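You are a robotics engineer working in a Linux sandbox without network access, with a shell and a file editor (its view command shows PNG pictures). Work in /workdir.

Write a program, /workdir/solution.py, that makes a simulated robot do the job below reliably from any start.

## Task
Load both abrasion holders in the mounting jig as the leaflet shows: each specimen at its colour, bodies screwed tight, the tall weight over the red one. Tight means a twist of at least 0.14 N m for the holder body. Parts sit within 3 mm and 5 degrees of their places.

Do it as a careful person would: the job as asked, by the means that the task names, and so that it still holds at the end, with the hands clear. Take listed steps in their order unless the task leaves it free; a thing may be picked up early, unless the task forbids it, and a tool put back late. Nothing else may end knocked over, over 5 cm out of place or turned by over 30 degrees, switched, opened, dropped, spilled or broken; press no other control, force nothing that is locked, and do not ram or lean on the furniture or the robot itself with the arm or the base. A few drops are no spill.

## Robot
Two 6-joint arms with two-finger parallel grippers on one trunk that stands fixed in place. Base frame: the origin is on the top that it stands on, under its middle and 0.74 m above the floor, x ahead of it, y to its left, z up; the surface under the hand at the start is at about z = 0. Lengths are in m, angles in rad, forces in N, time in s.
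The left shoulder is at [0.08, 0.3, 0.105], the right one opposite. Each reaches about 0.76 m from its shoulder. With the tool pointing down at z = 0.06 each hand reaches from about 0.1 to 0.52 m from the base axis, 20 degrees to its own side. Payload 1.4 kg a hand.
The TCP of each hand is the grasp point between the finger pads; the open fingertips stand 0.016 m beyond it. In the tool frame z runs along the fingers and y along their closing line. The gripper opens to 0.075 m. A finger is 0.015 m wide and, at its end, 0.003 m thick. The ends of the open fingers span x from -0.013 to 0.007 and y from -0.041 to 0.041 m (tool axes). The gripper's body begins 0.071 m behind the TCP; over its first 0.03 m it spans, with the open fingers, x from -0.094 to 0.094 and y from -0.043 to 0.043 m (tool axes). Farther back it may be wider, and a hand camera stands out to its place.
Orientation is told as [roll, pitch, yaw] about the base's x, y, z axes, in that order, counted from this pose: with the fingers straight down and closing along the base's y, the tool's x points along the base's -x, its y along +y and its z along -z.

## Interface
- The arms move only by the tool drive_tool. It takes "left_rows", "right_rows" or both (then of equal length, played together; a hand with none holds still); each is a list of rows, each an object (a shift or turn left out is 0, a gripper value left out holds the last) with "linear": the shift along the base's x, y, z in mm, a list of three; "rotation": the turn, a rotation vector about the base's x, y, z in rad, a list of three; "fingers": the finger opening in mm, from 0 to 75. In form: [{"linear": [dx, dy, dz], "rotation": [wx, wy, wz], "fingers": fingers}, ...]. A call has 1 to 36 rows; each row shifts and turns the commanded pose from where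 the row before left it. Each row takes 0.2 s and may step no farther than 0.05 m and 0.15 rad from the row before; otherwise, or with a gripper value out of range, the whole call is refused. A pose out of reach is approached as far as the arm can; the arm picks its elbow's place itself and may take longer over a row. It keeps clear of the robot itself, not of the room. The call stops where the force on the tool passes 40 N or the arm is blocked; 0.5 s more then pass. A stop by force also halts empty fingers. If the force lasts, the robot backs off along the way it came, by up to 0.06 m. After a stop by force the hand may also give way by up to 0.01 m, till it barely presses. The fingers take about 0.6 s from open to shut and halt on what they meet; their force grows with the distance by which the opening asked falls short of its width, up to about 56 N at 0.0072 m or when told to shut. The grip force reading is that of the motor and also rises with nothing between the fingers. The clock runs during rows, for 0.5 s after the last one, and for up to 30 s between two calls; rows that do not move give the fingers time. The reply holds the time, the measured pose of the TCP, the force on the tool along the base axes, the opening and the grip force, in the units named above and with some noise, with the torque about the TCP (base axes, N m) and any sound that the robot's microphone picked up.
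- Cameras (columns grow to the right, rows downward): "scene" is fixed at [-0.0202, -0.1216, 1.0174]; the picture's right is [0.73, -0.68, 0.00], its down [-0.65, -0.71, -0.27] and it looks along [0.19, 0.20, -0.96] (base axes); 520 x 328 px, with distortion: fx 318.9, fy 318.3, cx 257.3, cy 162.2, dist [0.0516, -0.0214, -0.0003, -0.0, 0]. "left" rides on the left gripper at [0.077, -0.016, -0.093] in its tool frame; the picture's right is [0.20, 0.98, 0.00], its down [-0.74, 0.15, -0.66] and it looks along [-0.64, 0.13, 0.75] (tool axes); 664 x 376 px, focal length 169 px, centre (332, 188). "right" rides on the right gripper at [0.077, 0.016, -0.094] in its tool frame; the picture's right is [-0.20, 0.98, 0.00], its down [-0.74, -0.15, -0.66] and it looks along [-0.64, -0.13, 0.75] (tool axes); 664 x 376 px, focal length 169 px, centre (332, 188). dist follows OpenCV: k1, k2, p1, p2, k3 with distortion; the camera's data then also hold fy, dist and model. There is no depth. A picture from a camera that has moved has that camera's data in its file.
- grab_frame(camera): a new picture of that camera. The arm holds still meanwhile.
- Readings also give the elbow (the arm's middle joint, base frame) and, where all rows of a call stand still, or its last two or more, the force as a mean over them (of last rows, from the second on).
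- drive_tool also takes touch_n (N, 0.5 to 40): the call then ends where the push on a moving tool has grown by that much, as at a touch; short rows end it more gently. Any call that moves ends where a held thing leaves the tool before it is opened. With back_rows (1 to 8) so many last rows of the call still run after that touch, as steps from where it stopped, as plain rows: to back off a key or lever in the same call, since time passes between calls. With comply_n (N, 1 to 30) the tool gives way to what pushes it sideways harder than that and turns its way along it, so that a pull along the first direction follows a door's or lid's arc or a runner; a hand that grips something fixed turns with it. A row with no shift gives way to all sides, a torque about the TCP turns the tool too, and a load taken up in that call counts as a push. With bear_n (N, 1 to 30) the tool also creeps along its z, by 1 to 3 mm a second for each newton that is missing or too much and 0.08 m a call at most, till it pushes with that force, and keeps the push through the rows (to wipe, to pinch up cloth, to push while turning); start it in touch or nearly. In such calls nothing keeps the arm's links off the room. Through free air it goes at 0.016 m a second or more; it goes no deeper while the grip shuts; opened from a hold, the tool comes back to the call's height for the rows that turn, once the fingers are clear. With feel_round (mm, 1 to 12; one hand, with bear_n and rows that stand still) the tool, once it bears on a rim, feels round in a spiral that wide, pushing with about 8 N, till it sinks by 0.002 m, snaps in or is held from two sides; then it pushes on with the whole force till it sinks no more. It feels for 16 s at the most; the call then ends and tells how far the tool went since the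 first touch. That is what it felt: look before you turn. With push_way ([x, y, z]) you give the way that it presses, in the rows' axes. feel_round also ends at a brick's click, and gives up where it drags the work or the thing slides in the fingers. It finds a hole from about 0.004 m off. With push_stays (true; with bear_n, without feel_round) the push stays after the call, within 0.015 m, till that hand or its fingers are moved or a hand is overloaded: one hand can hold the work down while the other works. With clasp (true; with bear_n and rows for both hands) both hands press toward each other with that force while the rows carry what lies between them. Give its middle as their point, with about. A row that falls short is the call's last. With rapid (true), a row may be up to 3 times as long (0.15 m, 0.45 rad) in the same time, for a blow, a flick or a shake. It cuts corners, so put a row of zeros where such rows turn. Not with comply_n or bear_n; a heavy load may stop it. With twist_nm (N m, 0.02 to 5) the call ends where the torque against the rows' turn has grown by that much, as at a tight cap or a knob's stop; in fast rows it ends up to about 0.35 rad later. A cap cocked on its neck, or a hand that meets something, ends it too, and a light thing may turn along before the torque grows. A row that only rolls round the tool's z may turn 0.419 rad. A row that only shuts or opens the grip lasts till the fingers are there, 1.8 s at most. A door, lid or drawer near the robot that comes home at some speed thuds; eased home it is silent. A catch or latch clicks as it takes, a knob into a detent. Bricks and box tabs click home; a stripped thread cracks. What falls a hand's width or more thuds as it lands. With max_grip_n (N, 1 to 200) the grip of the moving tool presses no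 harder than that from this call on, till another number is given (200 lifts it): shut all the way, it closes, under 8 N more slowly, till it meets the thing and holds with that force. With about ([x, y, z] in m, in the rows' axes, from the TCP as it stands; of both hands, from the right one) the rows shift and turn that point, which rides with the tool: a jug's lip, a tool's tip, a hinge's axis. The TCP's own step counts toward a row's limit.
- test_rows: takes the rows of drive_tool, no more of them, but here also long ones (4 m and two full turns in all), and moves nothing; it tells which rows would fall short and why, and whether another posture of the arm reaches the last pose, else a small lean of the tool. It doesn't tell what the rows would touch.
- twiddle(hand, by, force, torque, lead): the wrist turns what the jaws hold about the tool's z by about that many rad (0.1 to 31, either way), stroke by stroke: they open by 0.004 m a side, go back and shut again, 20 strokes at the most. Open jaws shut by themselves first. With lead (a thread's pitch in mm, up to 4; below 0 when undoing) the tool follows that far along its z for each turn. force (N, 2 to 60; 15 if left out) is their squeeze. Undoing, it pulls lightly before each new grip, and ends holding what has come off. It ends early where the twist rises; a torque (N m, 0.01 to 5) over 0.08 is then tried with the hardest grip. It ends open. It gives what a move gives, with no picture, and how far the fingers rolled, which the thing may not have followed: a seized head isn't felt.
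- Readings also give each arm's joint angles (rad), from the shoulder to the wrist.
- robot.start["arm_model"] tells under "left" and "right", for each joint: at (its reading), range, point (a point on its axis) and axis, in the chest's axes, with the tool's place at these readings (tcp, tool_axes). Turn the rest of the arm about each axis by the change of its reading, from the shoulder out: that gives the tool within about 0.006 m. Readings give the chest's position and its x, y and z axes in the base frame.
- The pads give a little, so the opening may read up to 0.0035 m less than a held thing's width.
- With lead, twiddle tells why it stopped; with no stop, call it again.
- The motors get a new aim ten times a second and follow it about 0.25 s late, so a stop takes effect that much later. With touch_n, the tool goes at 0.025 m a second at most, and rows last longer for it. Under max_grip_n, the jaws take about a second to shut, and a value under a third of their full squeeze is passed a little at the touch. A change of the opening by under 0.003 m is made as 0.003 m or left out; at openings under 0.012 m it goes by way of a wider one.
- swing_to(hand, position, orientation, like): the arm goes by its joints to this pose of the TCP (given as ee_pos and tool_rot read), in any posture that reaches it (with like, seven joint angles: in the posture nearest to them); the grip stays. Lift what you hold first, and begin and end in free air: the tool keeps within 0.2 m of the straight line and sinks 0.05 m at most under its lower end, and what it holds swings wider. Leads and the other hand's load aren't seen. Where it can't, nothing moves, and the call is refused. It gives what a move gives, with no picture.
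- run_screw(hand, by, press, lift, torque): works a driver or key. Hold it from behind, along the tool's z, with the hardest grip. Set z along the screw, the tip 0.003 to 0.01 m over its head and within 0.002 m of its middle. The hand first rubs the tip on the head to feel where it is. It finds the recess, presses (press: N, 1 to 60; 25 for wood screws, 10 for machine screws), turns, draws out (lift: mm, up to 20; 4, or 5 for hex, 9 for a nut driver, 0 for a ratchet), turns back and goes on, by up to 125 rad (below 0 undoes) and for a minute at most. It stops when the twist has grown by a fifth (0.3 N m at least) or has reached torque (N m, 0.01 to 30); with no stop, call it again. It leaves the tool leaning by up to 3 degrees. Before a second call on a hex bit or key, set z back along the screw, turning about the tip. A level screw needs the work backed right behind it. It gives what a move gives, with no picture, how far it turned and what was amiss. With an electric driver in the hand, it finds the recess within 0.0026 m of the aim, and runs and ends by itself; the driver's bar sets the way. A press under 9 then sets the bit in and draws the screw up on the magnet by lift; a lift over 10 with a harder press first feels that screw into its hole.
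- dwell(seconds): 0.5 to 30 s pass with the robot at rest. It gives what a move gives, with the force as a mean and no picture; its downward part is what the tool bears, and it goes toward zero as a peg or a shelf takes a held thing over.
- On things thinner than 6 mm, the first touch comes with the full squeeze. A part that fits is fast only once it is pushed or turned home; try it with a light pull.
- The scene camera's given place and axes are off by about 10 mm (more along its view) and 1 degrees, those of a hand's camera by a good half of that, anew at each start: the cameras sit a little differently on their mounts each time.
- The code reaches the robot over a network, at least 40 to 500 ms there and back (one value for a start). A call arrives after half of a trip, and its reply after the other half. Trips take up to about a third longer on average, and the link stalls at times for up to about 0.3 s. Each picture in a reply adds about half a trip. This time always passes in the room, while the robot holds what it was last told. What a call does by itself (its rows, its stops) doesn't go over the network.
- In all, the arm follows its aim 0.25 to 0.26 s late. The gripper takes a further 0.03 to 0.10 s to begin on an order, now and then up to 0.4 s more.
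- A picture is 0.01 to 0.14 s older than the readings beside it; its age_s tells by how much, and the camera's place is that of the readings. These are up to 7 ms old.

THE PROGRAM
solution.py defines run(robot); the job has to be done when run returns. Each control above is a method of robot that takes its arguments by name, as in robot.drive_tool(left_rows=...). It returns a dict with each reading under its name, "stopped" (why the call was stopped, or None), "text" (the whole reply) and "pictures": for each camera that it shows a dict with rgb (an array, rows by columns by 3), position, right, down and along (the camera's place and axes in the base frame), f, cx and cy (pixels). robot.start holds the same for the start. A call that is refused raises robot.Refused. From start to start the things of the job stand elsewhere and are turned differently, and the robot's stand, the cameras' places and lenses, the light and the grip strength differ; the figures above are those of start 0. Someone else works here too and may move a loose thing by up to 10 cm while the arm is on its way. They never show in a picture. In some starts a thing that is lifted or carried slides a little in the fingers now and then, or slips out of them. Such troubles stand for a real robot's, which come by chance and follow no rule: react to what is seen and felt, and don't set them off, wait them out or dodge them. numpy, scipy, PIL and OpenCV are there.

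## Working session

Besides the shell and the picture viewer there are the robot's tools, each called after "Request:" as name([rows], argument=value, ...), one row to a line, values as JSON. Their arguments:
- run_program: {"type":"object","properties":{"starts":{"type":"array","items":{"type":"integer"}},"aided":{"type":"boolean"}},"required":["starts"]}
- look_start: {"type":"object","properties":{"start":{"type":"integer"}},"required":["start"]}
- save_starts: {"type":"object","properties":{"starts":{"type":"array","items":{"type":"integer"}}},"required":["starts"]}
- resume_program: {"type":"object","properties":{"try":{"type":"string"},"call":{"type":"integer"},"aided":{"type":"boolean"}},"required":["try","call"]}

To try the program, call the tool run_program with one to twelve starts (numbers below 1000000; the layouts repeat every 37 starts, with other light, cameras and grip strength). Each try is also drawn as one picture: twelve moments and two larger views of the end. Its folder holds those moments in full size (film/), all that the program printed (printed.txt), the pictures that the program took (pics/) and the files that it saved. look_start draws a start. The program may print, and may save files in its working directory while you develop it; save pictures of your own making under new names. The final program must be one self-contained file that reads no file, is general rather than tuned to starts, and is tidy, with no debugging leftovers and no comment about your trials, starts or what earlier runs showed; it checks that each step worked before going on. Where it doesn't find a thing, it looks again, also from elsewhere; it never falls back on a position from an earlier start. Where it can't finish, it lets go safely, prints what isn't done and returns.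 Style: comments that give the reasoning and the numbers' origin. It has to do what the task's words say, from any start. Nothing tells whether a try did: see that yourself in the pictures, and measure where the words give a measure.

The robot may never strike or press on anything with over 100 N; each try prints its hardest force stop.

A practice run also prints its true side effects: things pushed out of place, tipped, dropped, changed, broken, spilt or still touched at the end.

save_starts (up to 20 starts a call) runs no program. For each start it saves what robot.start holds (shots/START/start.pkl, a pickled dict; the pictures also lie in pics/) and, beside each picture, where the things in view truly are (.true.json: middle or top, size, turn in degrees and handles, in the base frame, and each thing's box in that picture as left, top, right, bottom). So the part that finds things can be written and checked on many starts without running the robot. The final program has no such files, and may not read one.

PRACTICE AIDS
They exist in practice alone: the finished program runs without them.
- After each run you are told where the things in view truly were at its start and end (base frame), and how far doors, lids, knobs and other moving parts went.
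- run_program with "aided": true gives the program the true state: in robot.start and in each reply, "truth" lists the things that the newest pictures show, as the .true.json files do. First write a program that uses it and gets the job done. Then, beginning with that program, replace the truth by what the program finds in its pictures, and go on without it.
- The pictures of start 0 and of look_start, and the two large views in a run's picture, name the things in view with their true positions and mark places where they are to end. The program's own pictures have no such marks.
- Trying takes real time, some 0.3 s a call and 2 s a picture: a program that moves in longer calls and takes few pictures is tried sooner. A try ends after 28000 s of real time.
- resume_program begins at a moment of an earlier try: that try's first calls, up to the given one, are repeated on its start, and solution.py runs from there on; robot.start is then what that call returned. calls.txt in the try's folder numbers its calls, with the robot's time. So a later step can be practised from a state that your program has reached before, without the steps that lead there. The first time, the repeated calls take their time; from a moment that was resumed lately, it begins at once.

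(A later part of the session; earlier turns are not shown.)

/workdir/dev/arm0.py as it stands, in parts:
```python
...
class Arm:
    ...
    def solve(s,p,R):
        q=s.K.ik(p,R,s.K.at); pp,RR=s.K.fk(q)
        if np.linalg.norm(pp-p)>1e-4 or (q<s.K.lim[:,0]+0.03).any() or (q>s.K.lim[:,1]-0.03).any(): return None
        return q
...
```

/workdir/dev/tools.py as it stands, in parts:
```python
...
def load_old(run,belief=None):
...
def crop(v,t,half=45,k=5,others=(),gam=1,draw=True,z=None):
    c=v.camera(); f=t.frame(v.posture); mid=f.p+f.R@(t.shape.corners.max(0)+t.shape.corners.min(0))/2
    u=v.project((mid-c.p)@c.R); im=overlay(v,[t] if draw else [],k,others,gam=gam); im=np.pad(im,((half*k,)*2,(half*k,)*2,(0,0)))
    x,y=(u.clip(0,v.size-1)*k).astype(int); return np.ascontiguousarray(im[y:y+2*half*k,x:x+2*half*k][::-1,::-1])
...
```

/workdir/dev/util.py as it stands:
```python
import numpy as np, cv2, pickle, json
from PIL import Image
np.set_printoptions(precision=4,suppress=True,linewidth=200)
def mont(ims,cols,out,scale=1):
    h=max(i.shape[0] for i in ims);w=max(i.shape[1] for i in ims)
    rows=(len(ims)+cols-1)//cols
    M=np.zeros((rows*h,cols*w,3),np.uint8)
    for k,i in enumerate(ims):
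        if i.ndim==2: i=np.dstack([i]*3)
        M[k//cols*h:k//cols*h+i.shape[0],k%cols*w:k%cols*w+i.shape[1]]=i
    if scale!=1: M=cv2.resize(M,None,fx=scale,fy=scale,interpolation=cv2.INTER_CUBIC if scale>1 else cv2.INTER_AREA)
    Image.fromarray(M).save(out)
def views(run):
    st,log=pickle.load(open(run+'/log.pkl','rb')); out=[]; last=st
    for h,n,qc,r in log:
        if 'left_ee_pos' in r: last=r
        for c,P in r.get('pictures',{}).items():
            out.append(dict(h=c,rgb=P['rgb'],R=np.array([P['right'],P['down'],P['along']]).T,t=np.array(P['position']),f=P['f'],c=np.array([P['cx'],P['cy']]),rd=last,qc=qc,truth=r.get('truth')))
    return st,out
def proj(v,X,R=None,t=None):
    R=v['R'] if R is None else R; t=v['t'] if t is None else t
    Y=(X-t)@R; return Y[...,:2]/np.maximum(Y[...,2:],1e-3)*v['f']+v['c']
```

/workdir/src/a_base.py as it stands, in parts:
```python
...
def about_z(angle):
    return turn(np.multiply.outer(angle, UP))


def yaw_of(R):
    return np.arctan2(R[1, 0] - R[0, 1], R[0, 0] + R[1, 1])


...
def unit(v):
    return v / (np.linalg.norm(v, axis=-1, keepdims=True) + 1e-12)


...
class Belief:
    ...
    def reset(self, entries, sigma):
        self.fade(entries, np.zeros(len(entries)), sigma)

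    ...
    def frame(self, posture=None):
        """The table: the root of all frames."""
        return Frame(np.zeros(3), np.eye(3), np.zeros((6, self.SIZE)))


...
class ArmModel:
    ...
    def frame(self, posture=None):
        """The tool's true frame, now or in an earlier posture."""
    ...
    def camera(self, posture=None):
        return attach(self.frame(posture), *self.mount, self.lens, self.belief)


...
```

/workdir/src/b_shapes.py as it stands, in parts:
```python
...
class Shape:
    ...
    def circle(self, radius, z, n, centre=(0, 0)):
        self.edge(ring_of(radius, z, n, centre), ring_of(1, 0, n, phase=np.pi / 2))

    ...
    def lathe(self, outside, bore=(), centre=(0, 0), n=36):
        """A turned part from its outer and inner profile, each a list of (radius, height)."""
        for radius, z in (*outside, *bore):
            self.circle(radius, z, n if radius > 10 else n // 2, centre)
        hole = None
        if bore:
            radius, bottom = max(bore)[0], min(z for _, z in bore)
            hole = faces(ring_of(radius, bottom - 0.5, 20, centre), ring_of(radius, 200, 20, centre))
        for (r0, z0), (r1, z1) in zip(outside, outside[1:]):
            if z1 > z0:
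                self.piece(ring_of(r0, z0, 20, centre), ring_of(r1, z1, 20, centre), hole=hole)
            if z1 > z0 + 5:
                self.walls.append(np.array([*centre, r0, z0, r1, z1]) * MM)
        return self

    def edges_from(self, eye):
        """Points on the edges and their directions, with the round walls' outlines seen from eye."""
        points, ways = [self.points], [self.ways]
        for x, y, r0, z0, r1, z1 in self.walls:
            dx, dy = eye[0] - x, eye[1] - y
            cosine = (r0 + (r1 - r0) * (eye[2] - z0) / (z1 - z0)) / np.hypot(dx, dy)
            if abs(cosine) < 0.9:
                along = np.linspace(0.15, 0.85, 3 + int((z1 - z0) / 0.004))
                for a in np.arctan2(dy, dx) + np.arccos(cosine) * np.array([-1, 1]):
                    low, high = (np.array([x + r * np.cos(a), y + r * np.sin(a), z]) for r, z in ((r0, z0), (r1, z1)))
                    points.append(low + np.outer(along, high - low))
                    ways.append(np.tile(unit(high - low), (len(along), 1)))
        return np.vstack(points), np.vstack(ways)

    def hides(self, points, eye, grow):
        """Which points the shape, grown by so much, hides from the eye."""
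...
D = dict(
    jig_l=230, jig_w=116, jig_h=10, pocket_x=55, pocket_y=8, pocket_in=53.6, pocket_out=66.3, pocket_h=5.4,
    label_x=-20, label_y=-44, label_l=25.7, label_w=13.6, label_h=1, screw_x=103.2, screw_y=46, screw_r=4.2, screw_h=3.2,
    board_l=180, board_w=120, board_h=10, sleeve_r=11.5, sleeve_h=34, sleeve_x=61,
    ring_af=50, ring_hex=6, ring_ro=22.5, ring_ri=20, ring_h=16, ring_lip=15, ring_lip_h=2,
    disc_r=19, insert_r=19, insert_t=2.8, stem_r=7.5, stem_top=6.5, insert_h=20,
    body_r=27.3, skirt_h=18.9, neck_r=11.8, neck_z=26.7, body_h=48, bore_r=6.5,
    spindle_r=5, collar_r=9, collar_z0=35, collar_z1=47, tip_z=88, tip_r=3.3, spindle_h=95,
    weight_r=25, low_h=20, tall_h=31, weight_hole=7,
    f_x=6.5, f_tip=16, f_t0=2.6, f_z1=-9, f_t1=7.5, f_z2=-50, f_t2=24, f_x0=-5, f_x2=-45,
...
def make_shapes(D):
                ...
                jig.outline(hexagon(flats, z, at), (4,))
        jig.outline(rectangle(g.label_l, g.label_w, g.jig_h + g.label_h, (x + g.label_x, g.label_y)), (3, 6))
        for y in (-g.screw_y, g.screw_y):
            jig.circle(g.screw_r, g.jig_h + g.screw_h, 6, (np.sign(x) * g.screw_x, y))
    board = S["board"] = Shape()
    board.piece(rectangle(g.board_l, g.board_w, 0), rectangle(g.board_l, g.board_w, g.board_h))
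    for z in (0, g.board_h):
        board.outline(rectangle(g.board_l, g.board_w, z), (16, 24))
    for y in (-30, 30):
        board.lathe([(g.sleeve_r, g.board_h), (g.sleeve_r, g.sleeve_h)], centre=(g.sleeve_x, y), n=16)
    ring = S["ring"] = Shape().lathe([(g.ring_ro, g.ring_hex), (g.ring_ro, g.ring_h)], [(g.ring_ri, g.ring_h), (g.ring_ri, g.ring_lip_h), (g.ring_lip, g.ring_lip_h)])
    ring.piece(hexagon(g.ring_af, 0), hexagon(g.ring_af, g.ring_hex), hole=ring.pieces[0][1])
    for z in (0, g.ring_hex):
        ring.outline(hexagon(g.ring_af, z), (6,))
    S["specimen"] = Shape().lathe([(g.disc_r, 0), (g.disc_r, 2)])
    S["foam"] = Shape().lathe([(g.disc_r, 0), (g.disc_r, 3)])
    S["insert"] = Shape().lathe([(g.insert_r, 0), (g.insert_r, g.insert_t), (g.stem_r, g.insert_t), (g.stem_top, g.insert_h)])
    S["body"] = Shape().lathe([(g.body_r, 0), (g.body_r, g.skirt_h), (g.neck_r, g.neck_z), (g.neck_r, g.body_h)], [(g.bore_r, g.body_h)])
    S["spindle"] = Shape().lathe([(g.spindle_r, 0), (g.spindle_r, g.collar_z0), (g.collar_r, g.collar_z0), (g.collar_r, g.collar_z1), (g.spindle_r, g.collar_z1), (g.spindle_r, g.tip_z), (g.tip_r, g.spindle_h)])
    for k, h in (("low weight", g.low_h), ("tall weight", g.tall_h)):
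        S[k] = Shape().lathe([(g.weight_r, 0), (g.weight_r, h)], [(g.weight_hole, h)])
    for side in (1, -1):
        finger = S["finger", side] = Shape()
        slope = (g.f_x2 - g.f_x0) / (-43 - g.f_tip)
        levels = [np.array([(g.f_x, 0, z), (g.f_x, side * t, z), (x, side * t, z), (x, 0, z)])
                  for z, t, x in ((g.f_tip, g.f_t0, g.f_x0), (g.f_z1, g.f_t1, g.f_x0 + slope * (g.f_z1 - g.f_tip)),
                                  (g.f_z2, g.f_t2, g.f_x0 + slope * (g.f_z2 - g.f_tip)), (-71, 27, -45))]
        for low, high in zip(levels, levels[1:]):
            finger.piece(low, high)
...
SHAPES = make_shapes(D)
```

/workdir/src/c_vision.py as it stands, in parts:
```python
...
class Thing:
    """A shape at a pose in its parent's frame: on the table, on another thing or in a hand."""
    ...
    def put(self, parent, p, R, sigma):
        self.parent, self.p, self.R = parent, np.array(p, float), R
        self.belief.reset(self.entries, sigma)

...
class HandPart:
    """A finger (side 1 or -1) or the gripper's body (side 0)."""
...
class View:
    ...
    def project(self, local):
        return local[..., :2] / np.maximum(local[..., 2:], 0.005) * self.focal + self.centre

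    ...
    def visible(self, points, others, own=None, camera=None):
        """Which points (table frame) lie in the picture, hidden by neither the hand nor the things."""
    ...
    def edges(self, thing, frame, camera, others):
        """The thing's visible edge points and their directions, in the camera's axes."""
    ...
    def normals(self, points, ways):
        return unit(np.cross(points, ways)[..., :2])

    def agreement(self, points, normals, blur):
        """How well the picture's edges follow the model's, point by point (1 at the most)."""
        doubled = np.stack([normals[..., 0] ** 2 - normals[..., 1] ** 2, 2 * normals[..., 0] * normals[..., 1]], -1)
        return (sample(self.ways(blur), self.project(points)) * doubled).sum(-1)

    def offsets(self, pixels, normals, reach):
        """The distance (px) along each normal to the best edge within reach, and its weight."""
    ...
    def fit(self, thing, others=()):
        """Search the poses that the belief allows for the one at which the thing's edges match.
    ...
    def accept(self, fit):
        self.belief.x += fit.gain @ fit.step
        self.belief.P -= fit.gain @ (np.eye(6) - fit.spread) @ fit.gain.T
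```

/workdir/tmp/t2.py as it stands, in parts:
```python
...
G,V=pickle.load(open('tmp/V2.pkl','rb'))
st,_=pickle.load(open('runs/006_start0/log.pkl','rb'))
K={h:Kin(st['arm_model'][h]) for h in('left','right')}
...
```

View /workdir/tmp/a.png

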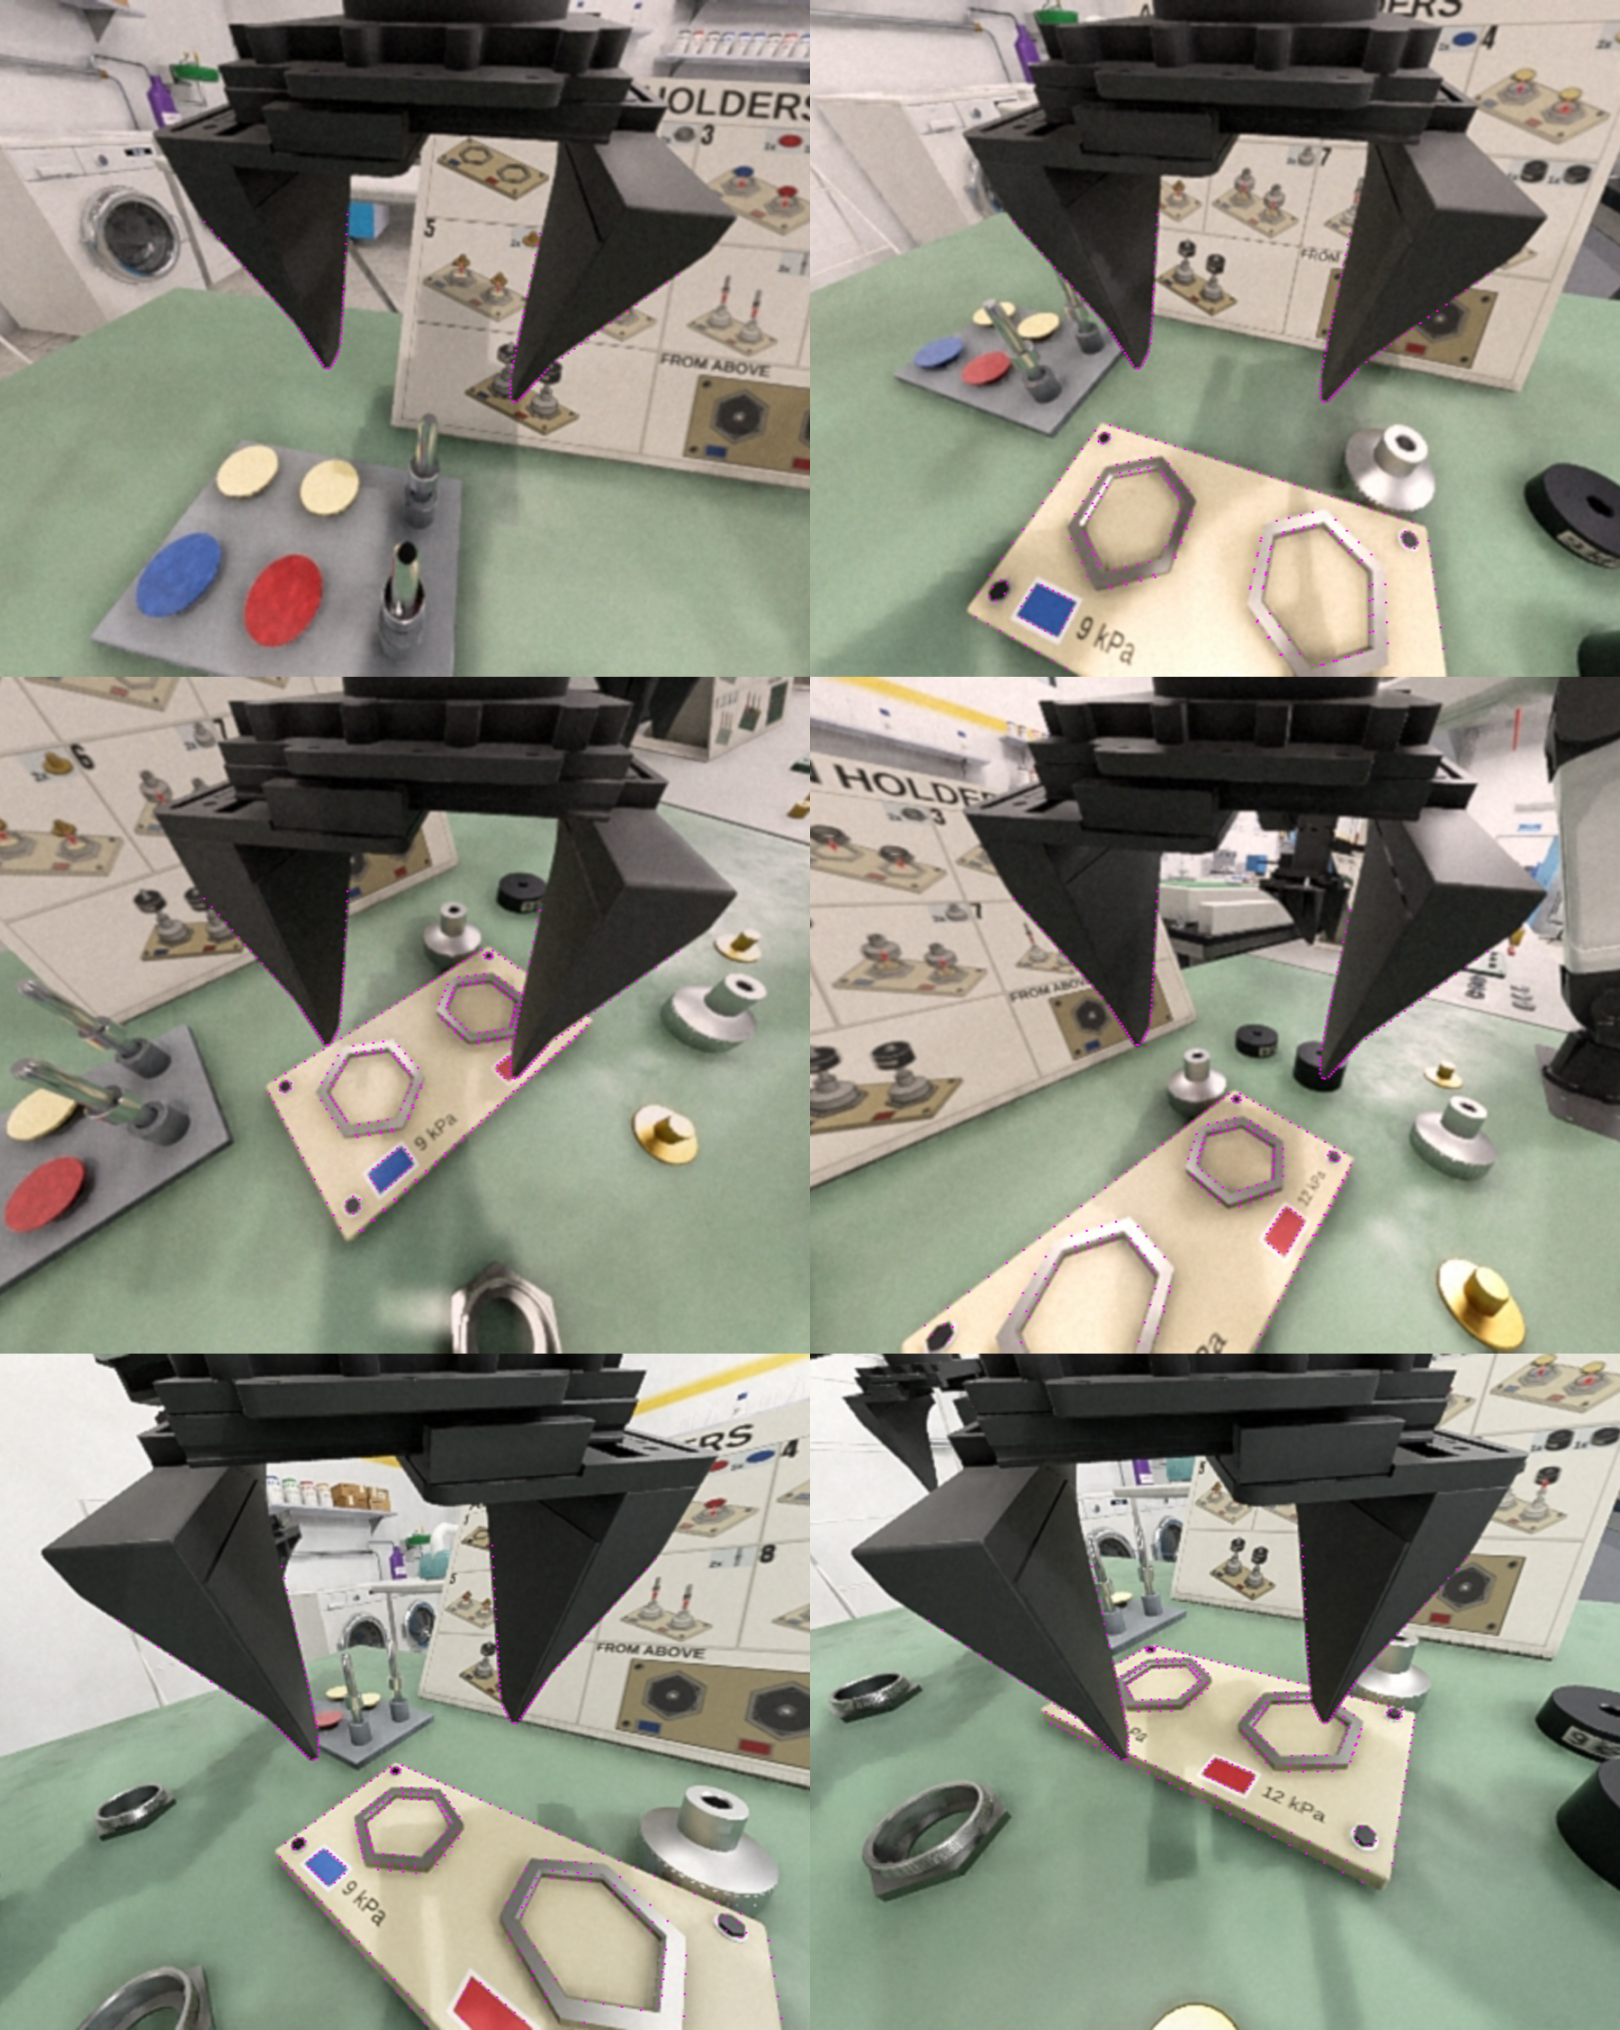

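```bash
cd /workdir; cat >> dev/tools.py <<'E'
KIND={'holder ring':'ring','holder insert':'insert','holder body':'body','low loading weight':'low weight','tall loading weight':'tall weight','holder spindle':'spindle','foam disc':'foam','red specimen disc':'specimen','blue specimen disc':'specimen','specimen board':'board'}
def true_things(st,V):
    T=[]
    for lst in [st.get('truth')]+[v.truth for v in V]:
        for t in lst or []:
            if not any(t['name']==u['name'] and np.linalg.norm(np.subtract(t['centre'],u['centre']))<0.01 for u in T): T.append(t)
    return T
def seed_things(B,T,sig=0.0004):
    out=[]
    for t in T:
        if t['name'] in KIND:
            th=Thing(KIND[t['name']],B); th.name=t['name']; k=th.kind
            th.put(B,[*t['centre'][:2],t['foot_top_z'][0]],about_z(np.radians(t['yaw'])),[sig,sig,0,0,0,{'ring':0.3,'board':0.01}.get(k,0)]); out.append(th)
    return out
E
cat > tmp/t.py <<'E'
import sys; sys.path.insert(0,'dev')
from tools import *
st,B,arms,V=load_old('runs/006_start0')
st2,_,a2,V2=load_old('runs/007_start0')
for v in V2:
    a=arms[v.arm.name]; v.posture=v.posture._replace(arm=a); v.arm=a; v.belief=B; v.hand=[HandPart(a,s) for s in(1,-1,0)]
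T=true_things(st2,V2); things=seed_things(B,T,0.002)
jig=Thing('jig',B); jig.put(B,[0.272,0.11,0],about_z(np.radians(-88)),[.02,.02,0,0,0,.08]); things=[jig]+things
best={}
for i,v in enumerate(V[7:]+V2):
    a=v.arm; B.reset(a.drift,a.DRIFT)
    for f in v.hand[:2]:
        r=v.fit(f)
        if r.quality>0.4 and i%9==0: v.accept(r)
    for t in things:
        d=np.linalg.norm(t.frame().p-v.camera().p)
        if d>0.3 and t is not jig: continue
        r=v.fit(t,things)
        if r.quality>0.3: v.accept(r)
        if r.points>25 and t is not jig and t.kind!='board' and d<0.19: best.setdefault(t.kind,[]).append((d,r.quality,crop(v,t,40,5,things,0.5 if 'weight' in t.kind else 1,draw=False),crop(v,t,40,5,things,0.5 if 'weight' in t.kind else 1)))
for t in things: print(t.kind,t.frame().p*1000,np.degrees(yaw_of(t.frame().R)),B.x[t.entries]*1000)
for k in best: best[k].sort(key=lambda b:b[0]); print(k,[(round(b[0],2),round(b[1],2)) for b in best[k]])
mont([b[j] for k in('ring','insert','body') for j in(2,3) for b in best[k][:4]][:24],4,'tmp/a.png',0.85)
mont([b[j] for k in('low weight','tall weight','spindle') for j in(2,3) for b in (best[k]*2)[:4]][:24],4,'tmp/b.png',0.85)
E
python tmp/t.py | sed 's/np.float[0-9]*//g'
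```

```text
jig [281.486 109.24    0.   ] -89.98040029823557 [  9.486  -0.76    0.      0.      0.    -34.565]
specimen [352.454 408.914  20.   ] -91.0 [-0.546  0.914  0.     0.     0.     0.   ]
foam [413.735 407.926  20.   ] -91.0 [0.735 0.926 0.    0.    0.    0.   ]
insert [ 187.307 -196.872    0.   ] 155.0 [ 1.307 -1.872  0.     0.     0.     0.   ]
spindle [354.339 290.3    10.   ] -91.0 [4.339 4.3   0.    0.    0.    0.   ]
low weight [ 379.429 -100.459    0.   ] -99.0 [-0.571  1.541  0.     0.     0.     0.   ]
ring [144.266 183.428   0.   ] -128.45934192694466 [-0.734 -1.572  0.     0.     0.    -8.017]
specimen [351.006 347.898  20.   ] -91.0 [-0.994 -0.102  0.     0.     0.     0.   ]
foam [411.96  346.813  20.   ] -91.0 [-0.04  -0.187  0.     0.     0.     0.   ]
insert [143.353  31.051   0.   ] 72.0 [-0.647 -0.949  0.     0.     0.     0.   ]
spindle [410.541 283.662  10.   ] -91.0 [ 0.541 -1.338  0.     0.     0.     0.   ]
tall weight [294.485 -95.917   0.   ] -46.99999999999999 [0.485 1.083 0.    0.    0.    0.   ]
body [169.212 -77.077   0.   ] -55.0 [-0.788 -1.077  0.     0.     0.     0.   ]
body [367.107  16.5     0.   ] 97.0 [-1.893 -0.5    0.     0.     0.     0.   ]
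board [381.228 346.58    0.   ] -91.04339763904578 [-0.772 -0.42   0.     0.     0.    -0.757]
ring [172. 380.   0.] -178.0 [0. 0. 0. 0. 0. 0.]
body [((0.14), (0.56)), ((0.17), (0.55)), ((0.18), (0.46)), ((0.19), (0.44)), ((0.19), (0.41)), ((0.19), (0.45))]
specimen [((0.12), (0.65)), ((0.14), (0.52)), ((0.15), (0.73)), ((0.16), (0.65))]
spindle [((0.14), (0.05)), ((0.17), (0.03)), ((0.18), (0.33)), ((0.18), (0.19))]
foam [((0.17), (0.67)), ((0.18), (0.63)), ((0.18), (0.68))]
insert [((0.1), (0.51)), ((0.12), (0.55)), ((0.13), (0.49)), ((0.15), (0.54)), ((0.18), (0.47)), ((0.18), (0.6)), ((0.19), (0.6))]
ring [((0.14), (0.42)), ((0.14), (0.42)), ((0.15), (0.41)), ((0.16), (0.43))]
tall weight [((0.16), (0.2)), ((0.18), (0.33))]
low weight [((0.13), (0.26))]
```

View /workdir/tmp/a.png

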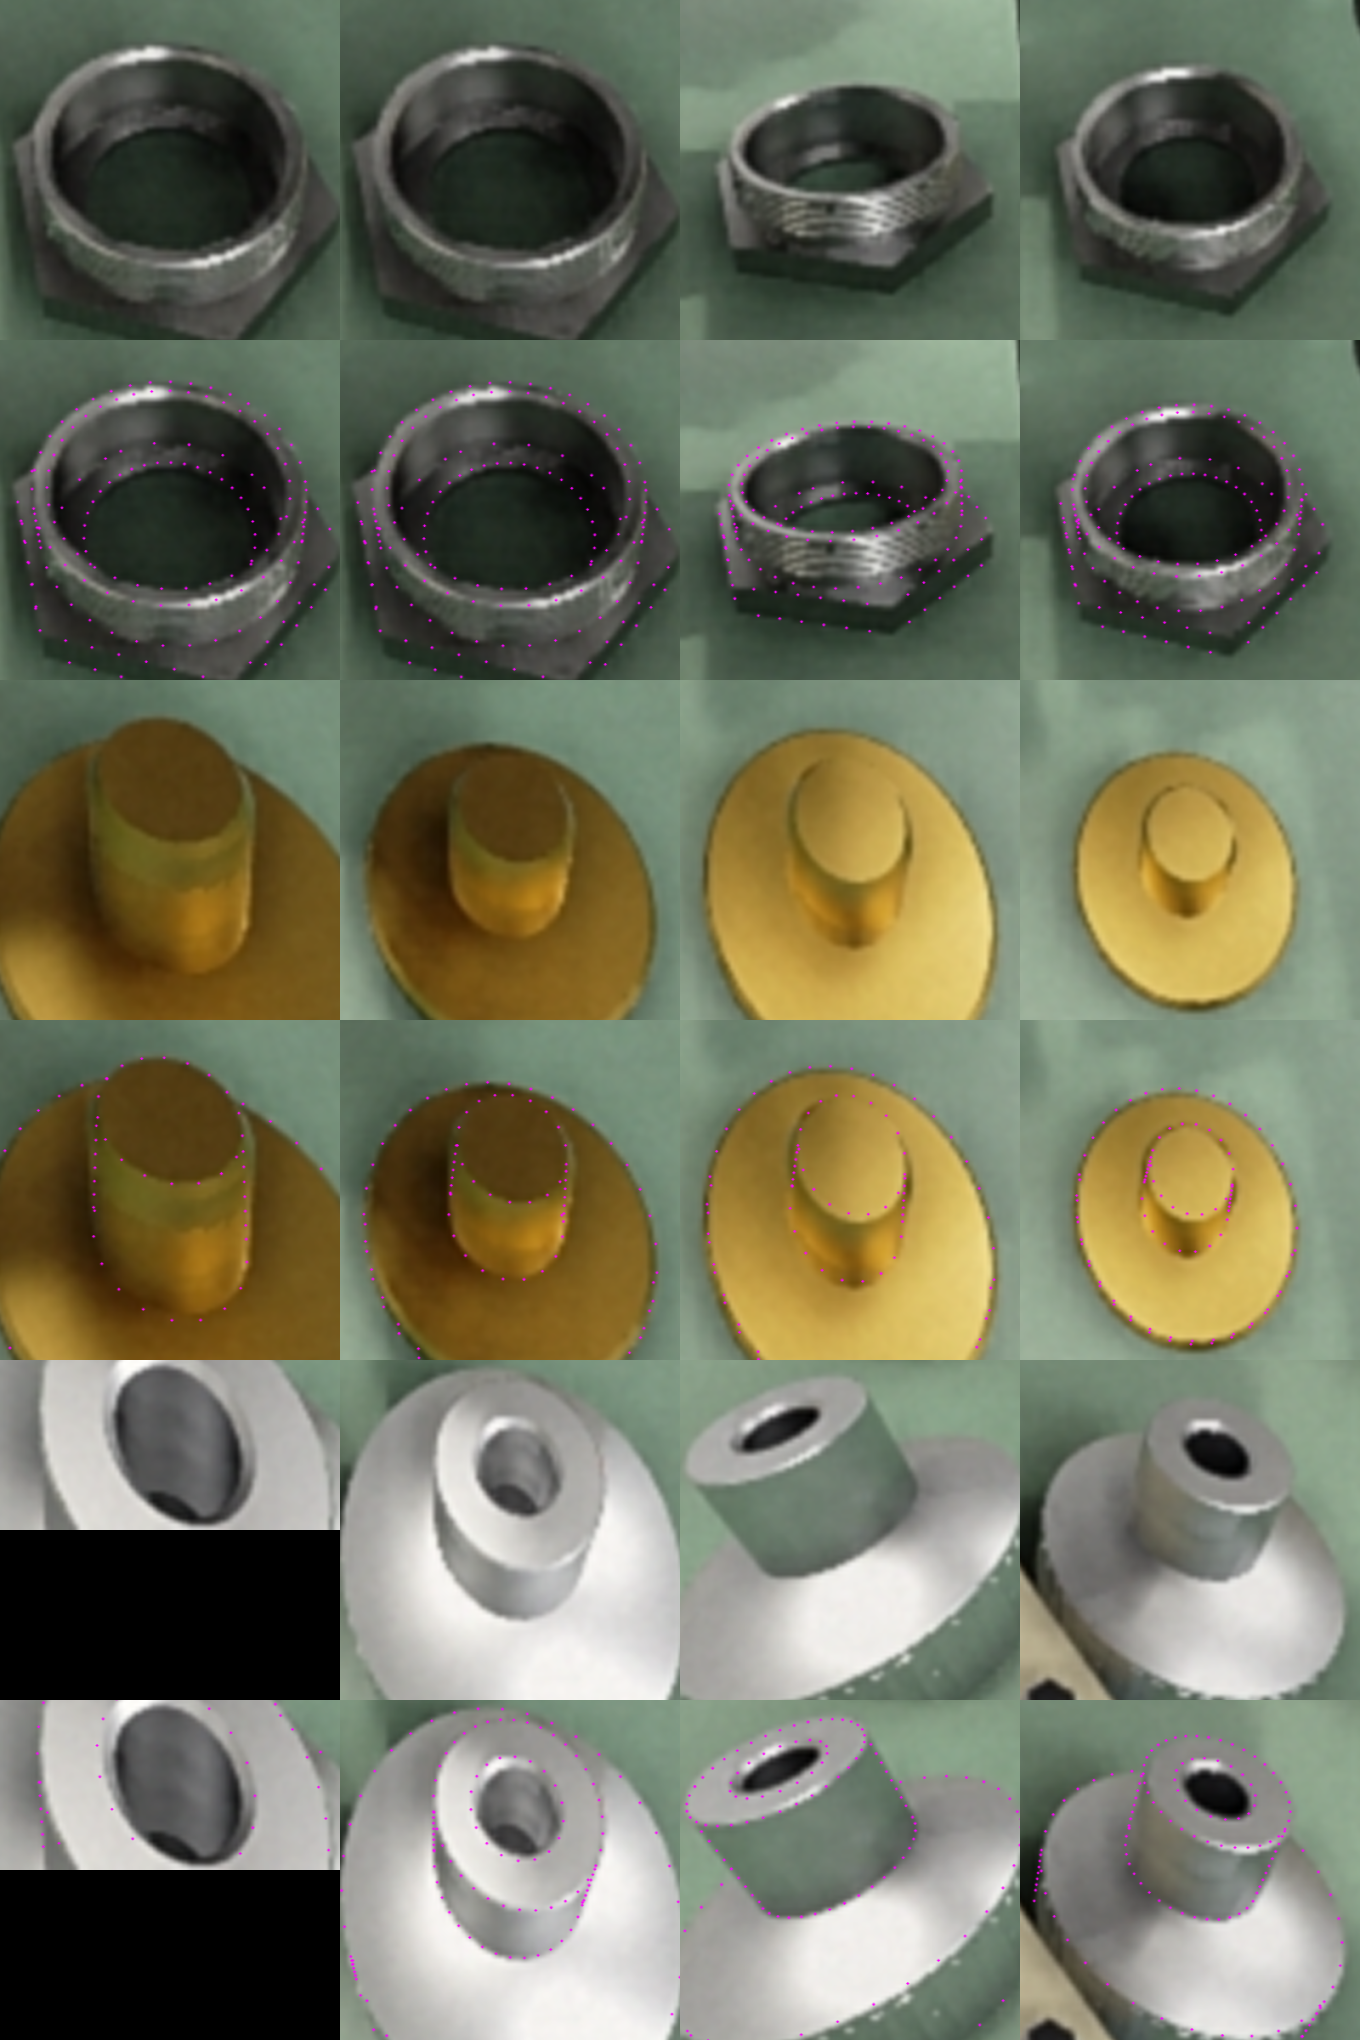

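```bash
cd /workdir; cat >> tmp/t.py <<'E'
ims=[]
for k in('low weight','tall weight'):
    ims+= [cv2.resize(b[3],None,fx=.8,fy=.8) for b in best[k][:2]]
sp=[t for t in things if t.kind=='spindle']
L=[]
for v in V[7:]+V2:
    for t in sp:
        c=v.camera(); d=t.frame().p+[0,0,0.06]-c.p; P,_=v.edges(t,t.frame(),c,[])
        if len(P)>90: L.append((np.linalg.norm(d)+0.8*abs(d[2]),v,t))
L.sort(key=lambda l:l[0])
ims2=[]
for _,v,t in L[:5]:
    B.reset(v.arm.drift,v.arm.DRIFT)
    for o in things:
        if o.kind in('jig','board'):
            r=v.fit(o,things)
            if r.quality>.3: v.accept(r)
    c=v.camera(); P=t.frame().p+[0,0,0.047]; d=P-c.p; z=unit(d); x=unit(np.cross(z,UP)); R=np.array([x,np.cross(z,x),z]).T
    f=7000*np.linalg.norm(d); Kw=np.array([[f,0,130],[0,f,400],[0,0,1]]); Kv=np.array([[v.focal,0,v.centre[0]],[0,v.focal,v.centre[1]],[0,0,1]])
    im=cv2.warpPerspective(v.rgb,Kv@c.R.T@R@np.linalg.inv(Kw),(260,800),flags=cv2.INTER_CUBIC|cv2.WARP_INVERSE_MAP)
    for zz in range(0,101,10):
        p=Kw@R.T@(t.frame().p+[0,0,zz/1000]-c.p); p=p[:2]/p[2]; cv2.putText(im,str(zz),(5,int(p[1])+4),0,.4,(255,0,0)); cv2.circle(im,(int(p[0]),int(p[1])),2,(255,0,255),-1)
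    ims2.append(im)
mont([np.hstack(ims),np.hstack(ims2)[:400],np.hstack(ims2)[400:]],1,'tmp/b.png')
E
python tmp/t.py >/dev/null
```

```text
(no output)
```

View /workdir/tmp/b.png

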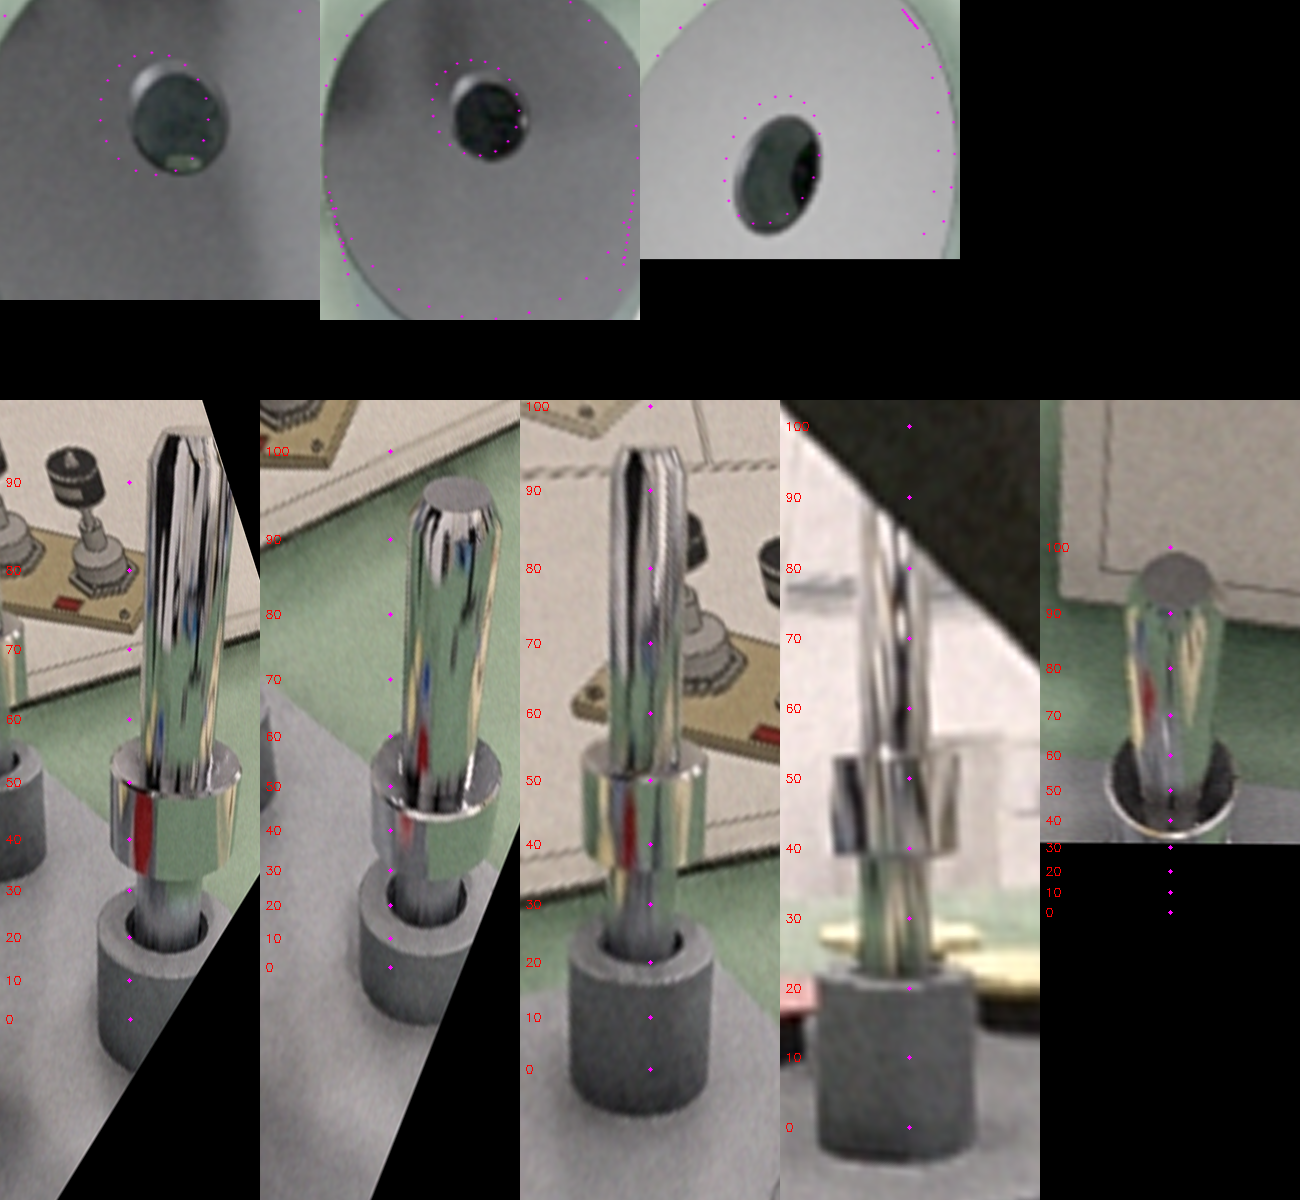

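```bash
cd /workdir; python - <<'E'
s=open('src/b_shapes.py').read()
s=s.replace("collar_z0=35, collar_z1=47, tip_z=88, tip_r=3.3","collar_z0=39.5, collar_z1=53.5, tip_z=92, tip_r=3.5")
s=s.replace("weight_r=25, low_h=20, tall_h=31, weight_hole=7","weight_r=26, low_h=20, tall_h=31, weight_hole=5.6")
s=s.replace("stem_top=6.5,","stem_top=6.5, stem_z=16,").replace("(g.stem_r, g.insert_t), (g.stem_top","(g.stem_r, g.insert_t), (g.stem_r, g.stem_z), (g.stem_top")
s=s.replace("sleeve_r=11.5, sleeve_h=34, sleeve_x=61,","sleeve_r=11, sleeve_h=34, sleeve_x=61, sleeve_y=30, sleeve_in=6.3,")
s=s.replace("""    for y in (-30, 30):
        board.lathe([(g.sleeve_r, g.board_h), (g.sleeve_r, g.sleeve_h)], centre""","""    for y in (-g.sleeve_y, g.sleeve_y):
        board.lathe([(g.sleeve_r, g.board_h), (g.sleeve_r, g.sleeve_h)], [(g.sleeve_in, g.sleeve_h)], centre""")
s=s.replace("n if radius > 10 else n // 2","n if radius > 13 else n // 2").replace("3 + int((z1 - z0) / 0.004))","3 + int((z1 - z0 + 0.0013) / 0.004))")
s=s.replace("bore_r=6.5,","bore_r=5.3, bore_z=47,").replace("[(g.bore_r, g.body_h)]","[(g.bore_r, g.bore_z)]")
s=s.replace("ring_h=16,","ring_h=16, ring_oz=15.3, ring_iz=15.7, ring_rl=19.8,").replace("[(g.ring_ro, g.ring_hex), (g.ring_ro, g.ring_h)], [(g.ring_ri, g.ring_h), (g.ring_ri, g.ring_lip_h)","[(g.ring_ro, g.ring_hex), (g.ring_ro, g.ring_oz)], [(g.ring_ri, g.ring_iz), (g.ring_rl, g.ring_lip_h)")
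s=s.replace("[(g.weight_hole, h)]","[(g.weight_hole, h - g.weight_dz)]").replace("weight_hole=5.6","weight_hole=5.6, weight_dz=0.8")
open('src/b_shapes.py','w').write(s)
E
cat > dev/ba.py <<'E'
"""batch adjustment of shape sizes; scenes = [(B, views, things_of_view(v))]"""
from tools import *
import b_shapes
def measure(v,t,others,reach):
    c=v.camera(); f=t.frame(v.posture); eye=(c.p-f.p)@f.R; P,W=t.shape.edges_from(eye); n=len(P)
    keep=~t.shape.hides(P,eye,-0.0002); X=P@f.R.T+f.p; keep&=v.visible(X,others,t,c); i=np.flatnonzero(keep)
    if len(i)<15: return None
    L=(X[i]-c.p)@c.R; N=v.normals(L,W[i]@f.R.T@c.R); miss,w=v.offsets(v.project(L),N,reach)
    w=w*min(1,60/len(i))/0.35**2/(1+(miss/(0.35*reach))**2)*(v.agreement(L[None],N,0.8)[0]>0.1)
    pull=(np.c_[N,-(N*L[:,:2]).sum(1)/L[:,2]]*v.focal/L[:,2:])@c.R.T
    return i,miss,w,pull,X[i],f,c,eye,P
def adjust(scenes,D,free,iters=(2,1.5,1.25,1.25),sig=1.5,show=True):
    D0=dict(D); m=len(free)
    for reach in iters:
        S=make_shapes(D); SHAPES.update(S); dS=[make_shapes({**D,k:D[k]+0.01}) for k in free]
        H=np.eye(m)/sig**2; g=np.array([D0[k]-D[k] for k in free])/sig**2; back=[]; stat={}
        for B,V,P0 in scenes:
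            n=B.SIZE; Hs=np.zeros((n+m,n+m)); gs=np.zeros(n+m); vb=[]
            for v in V:
                a=v.arm; B.x[a.drift]=v.drift; Hv=np.zeros((n+m+6*len(v.use),)*2); gv=np.zeros(len(Hv)); loc=list(a.drift)
                for t in v.all+v.hand: t.shape=S[t.kind]
                for t in v.use:
                    r=measure(v,t,v.all,reach)
                    if r is None: continue
                    i,miss,w,pull,X,f,c,eye,P=r; A=np.zeros((len(i),len(Hv))); A[:,:n]=np.c_[pull,np.cross(X,pull)]@(f.J-c.J)
                    for j,s in enumerate(dS):
                        P2=s[t.kind].edges_from(eye)[0]
                        if P2.shape==P.shape: A[:,n+j]=(((P2-P)[i]@f.R.T)*pull).sum(1)/0.01
                    Hv+=A.T@(A*w[:,None]); gv+=A.T@(w*miss); stat.setdefault(str(t.kind),[]).append(np.abs(miss[w>0.3*w.max()]))
                Hv=Hv[:n+m,:n+m]; gv=gv[:n+m]
                Hl=np.linalg.inv(Hv[np.ix_(loc,loc)]+np.diag(1/a.DRIFT**2)); gl=gv[loc]-v.drift/a.DRIFT**2; C=Hv[:,loc].copy(); C[loc]=0
                Hv[loc]=0; Hv[:,loc]=0; gv[loc]=0
                Hs+=Hv-C@Hl@C.T; gs+=gv-C@Hl@gl; vb.append((v,Hl,gl,C))
            act=np.flatnonzero(np.diag(P0)>0); p0=np.diag(P0)[act]; sh=np.arange(n,n+m)
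            Hi=np.linalg.inv(Hs[np.ix_(act,act)]+np.diag(1/p0)); ga=gs[act]-B.x[act]/p0; C=Hs[np.ix_(act,sh)]
            H+=Hs[n:,n:]-C.T@Hi@C; g+=gs[n:]-C.T@Hi@ga; back.append((B,act,Hi,ga,C,vb))
        d=np.linalg.solve(H,g)
        for k,x in zip(free,d): D[k]+=x
        for B,act,Hi,ga,C,vb in back:
            dx=np.zeros(B.SIZE+m); dx[act]=Hi@(ga-C@d); dx[B.SIZE:]=d; B.x+=dx[:B.SIZE]
            for v,Hl,gl,Cv in vb: v.drift=v.drift+Hl@(gl-Cv.T@dx)
    SHAPES.update(make_shapes(D))
    if show:
        sd=np.sqrt(np.diag(np.linalg.inv(H))); print(', '.join('%s=%.2f(%.2f)'%(k,D[k],s) for k,s in zip(free,sd)))
        print({k:(len(x),round(float(np.median(np.concatenate(x))),2)) for k,x in stat.items()})
def track(B,V,things,far=0.3):
    P0=B.P.copy()
    for i,v in enumerate(V):
        a=v.arm; B.reset(a.drift,a.DRIFT); v.use=[]; v.all=list(things)
        for f in v.hand[:2]:
            r=v.fit(f)
            if r.quality>0.4 and v.posture.opening>0.015 and (i%4==0 or v.posture.opening<0.07): v.accept(r); v.use.append(f)
        for t in things:
            d=np.linalg.norm(t.frame().p-v.camera().p)
            if d>(far if t.kind not in('jig','board') else 0.5): continue
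            r=v.fit(t,things)
            if r.quality>{'jig':0.45,'board':0.35,'spindle':0.15}.get(t.kind,0.25) and r.points>(100 if t.kind in('jig','board') else 20): v.accept(r); v.use.append(t)
        v.drift=B.x[a.drift].copy()
    return B,V,P0
E
cat > tmp/t.py <<'E'
import sys; sys.path.insert(0,'dev')
from ba import *
st,B,arms,V=load_old('runs/006_start0')
st2,_,a2,V2=load_old('runs/007_start0')
for v in V2:
    a=arms[v.arm.name]; v.posture=v.posture._replace(arm=a); v.arm=a; v.belief=B; v.hand=[HandPart(a,s) for s in(1,-1,0)]
T=true_things(st2,V2); things=seed_things(B,T,0.0004)
things.sort(key=lambda t:(t.kind!='board',t.kind=='spindle'))
for t in things:
    if t.kind=='spindle': B.reset(t.entries,[.0005,.0005,0,.01,.01,0])
jig=Thing('jig',B); jig.put(B,[0.28,0.11,0],about_z(np.radians(-90)),[.01,.01,0,0,0,.03]); things=[jig]+things
sc=track(B,V[7:]+V2+V[:5],things)
fixed=('board_l','board_w','f_x','f_tip','insert_h','body_h','spindle_h','ring_h')
adjust([sc],D,[k for k in D if k not in fixed],(2.5,2,2,1.5,1.5,1.25,1.25))
for t in things: print(t.kind,t.frame().p*1000,B.x[t.entries]*1000)
for a in arms.values():
    for n in('offset','sag','play','stand','lens'): print(n,B.x[getattr(a,n)]*1000)
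    print('drift',np.std([v.drift for v in sc[1] if v.arm is a],0)*1000)
E
time python tmp/t.py
```

```text
jig_l=230.14(0.10), jig_w=115.79(0.06), jig_h=10.98(0.04), pocket_x=55.05(0.03), pocket_y=8.05(0.03), pocket_in=53.62(0.05), pocket_out=66.01(0.04), pocket_h=5.80(0.04), label_x=-20.01(0.04), label_y=-44.09(0.03), label_l=25.74(0.07), label_w=13.73(0.04), label_h=1.16(0.05), screw_x=103.23(0.07), screw_y=46.12(0.06), screw_r=4.28(0.04), screw_h=3.34(0.08), board_h=8.55(0.05), sleeve_r=10.83(0.02), sleeve_h=33.41(0.06), sleeve_x=62.11(0.04), sleeve_y=30.15(0.03), sleeve_in=6.33(0.04), ring_af=50.18(0.06), ring_hex=5.84(0.07), ring_ro=22.44(0.03), ring_ri=19.59(0.03), ring_oz=15.19(0.07), ring_iz=14.71(0.06), ring_rl=19.68(0.10), ring_lip=14.31(0.07), ring_lip_h=1.63(0.12), disc_r=18.68(0.01), insert_r=18.49(0.02), insert_t=3.53(0.05), stem_r=7.33(0.02), stem_top=6.47(0.03), stem_z=15.26(0.17), body_r=27.63(0.02), skirt_h=18.33(0.04), neck_r=11.94(0.01), neck_z=26.33(0.05), bore_r=5.30(0.04), bore_z=46.76(0.06), spindle_r=4.92(0.01), collar_r=8.52(0.02), collar_z0=39.78(0.07), collar_z1=54.05(0.06), tip_z=91.15(0.10), tip_r=3.29(0.02), weight_r=26.81(0.02), low_h=19.58(0.05), tall_h=30.71(0.04), weight_hole=6.20(0.05), weight_dz=1.37(0.07), f_t0=2.62(0.04), f_z1=-10.93(0.17), f_t1=7.37(0.06), f_z2=-50.14(1.39), f_t2=23.67(0.58), f_x0=-5.93(0.12), f_x2=-49.85(0.14)
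{"('finger', 1)": (18, 0.1), "('finger', -1)": (18, 0.1), 'jig': (49, 0.16), 'board': (35, 0.14), 'tall weight': (19, 0.15), 'body': (43, 0.16), 'ring': (25, 0.17), 'specimen': (24, 0.19), 'insert': (22, 0.23), 'spindle': (34, 0.23), 'foam': (23, 0.21), 'low weight': (14, 0.13)}
jig [281.849 109.865   0.   ] [ 1.849 -0.135  0.     0.     0.    -1.04 ]
board [382.296 347.87    0.   ] [ 0.296  0.87   0.     0.     0.    -3.311]
specimen [353.001 408.477  20.   ] [0.001 0.477 0.    0.    0.    0.   ]
foam [413.515 407.565  20.   ] [0.515 0.565 0.    0.    0.    0.   ]
insert [ 186.04  -195.688    0.   ] [ 0.04  -0.688  0.     0.     0.     0.   ]
low weight [ 380.399 -102.271    0.   ] [ 0.399 -0.271  0.     0.     0.     0.   ]
ring [144.684 184.529   0.   ] [-0.316 -0.471  0.     0.     0.    -8.238]
specimen [351.706 348.175  20.   ] [-0.294  0.175  0.     0.     0.     0.   ]
foam [412.115 347.226  20.   ] [0.115 0.226 0.    0.    0.    0.   ]
insert [143.603  31.728   0.   ] [-0.397 -0.272  0.     0.     0.     0.   ]
tall weight [294.191 -97.424   0.   ] [ 0.191 -0.424  0.     0.     0.     0.   ]
body [169.149 -76.609   0.   ] [-0.851 -0.609  0.     0.     0.     0.   ]
body [368.555  16.915   0.   ] [-0.445 -0.085  0.     0.     0.     0.   ]
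ring [171.831 380.201   0.   ] [-0.169  0.201  0.     0.     0.    12.442]
spindle [350.592 286.536  10.   ] [0.592 0.536 0.    6.003 3.808 0.   ]
spindle [410.818 284.951  10.   ] [ 0.818 -0.049  0.     0.195  2.784  0.   ]
offset [  2.03    6.096 -16.571  28.184  -4.031 -40.272]
sag [ 0.     1.001  5.223 14.808 17.839  0.039]
play [2.794 1.058 0.101 0.558 1.749 0.855]
stand [ 10.602   0.496   0.625   3.168 -16.744  -0.468]
lens [-4.624  1.519  5.181 -3.344 -5.521 -1.299]
drift [0.609 0.521 0.515 0.982 1.025 1.588]
offset [ -6.64   22.259 -15.481 -42.321 -17.612   3.045]
sag [ 0.     0.489  1.822 13.279  4.339 -0.069]
play [ 2.305  0.585 -0.192  0.055  1.06   0.762]
stand [ -9.742  -0.914   0.988  -2.21  -26.64   -1.531]
lens [-9.523 -3.054 10.548 -5.271 -3.751  0.205]
drift [1.125 0.629 0.44  1.039 1.24  1.02 ]
real	0m34.483s
user	0m55.384s
sys	0m0.615s
```

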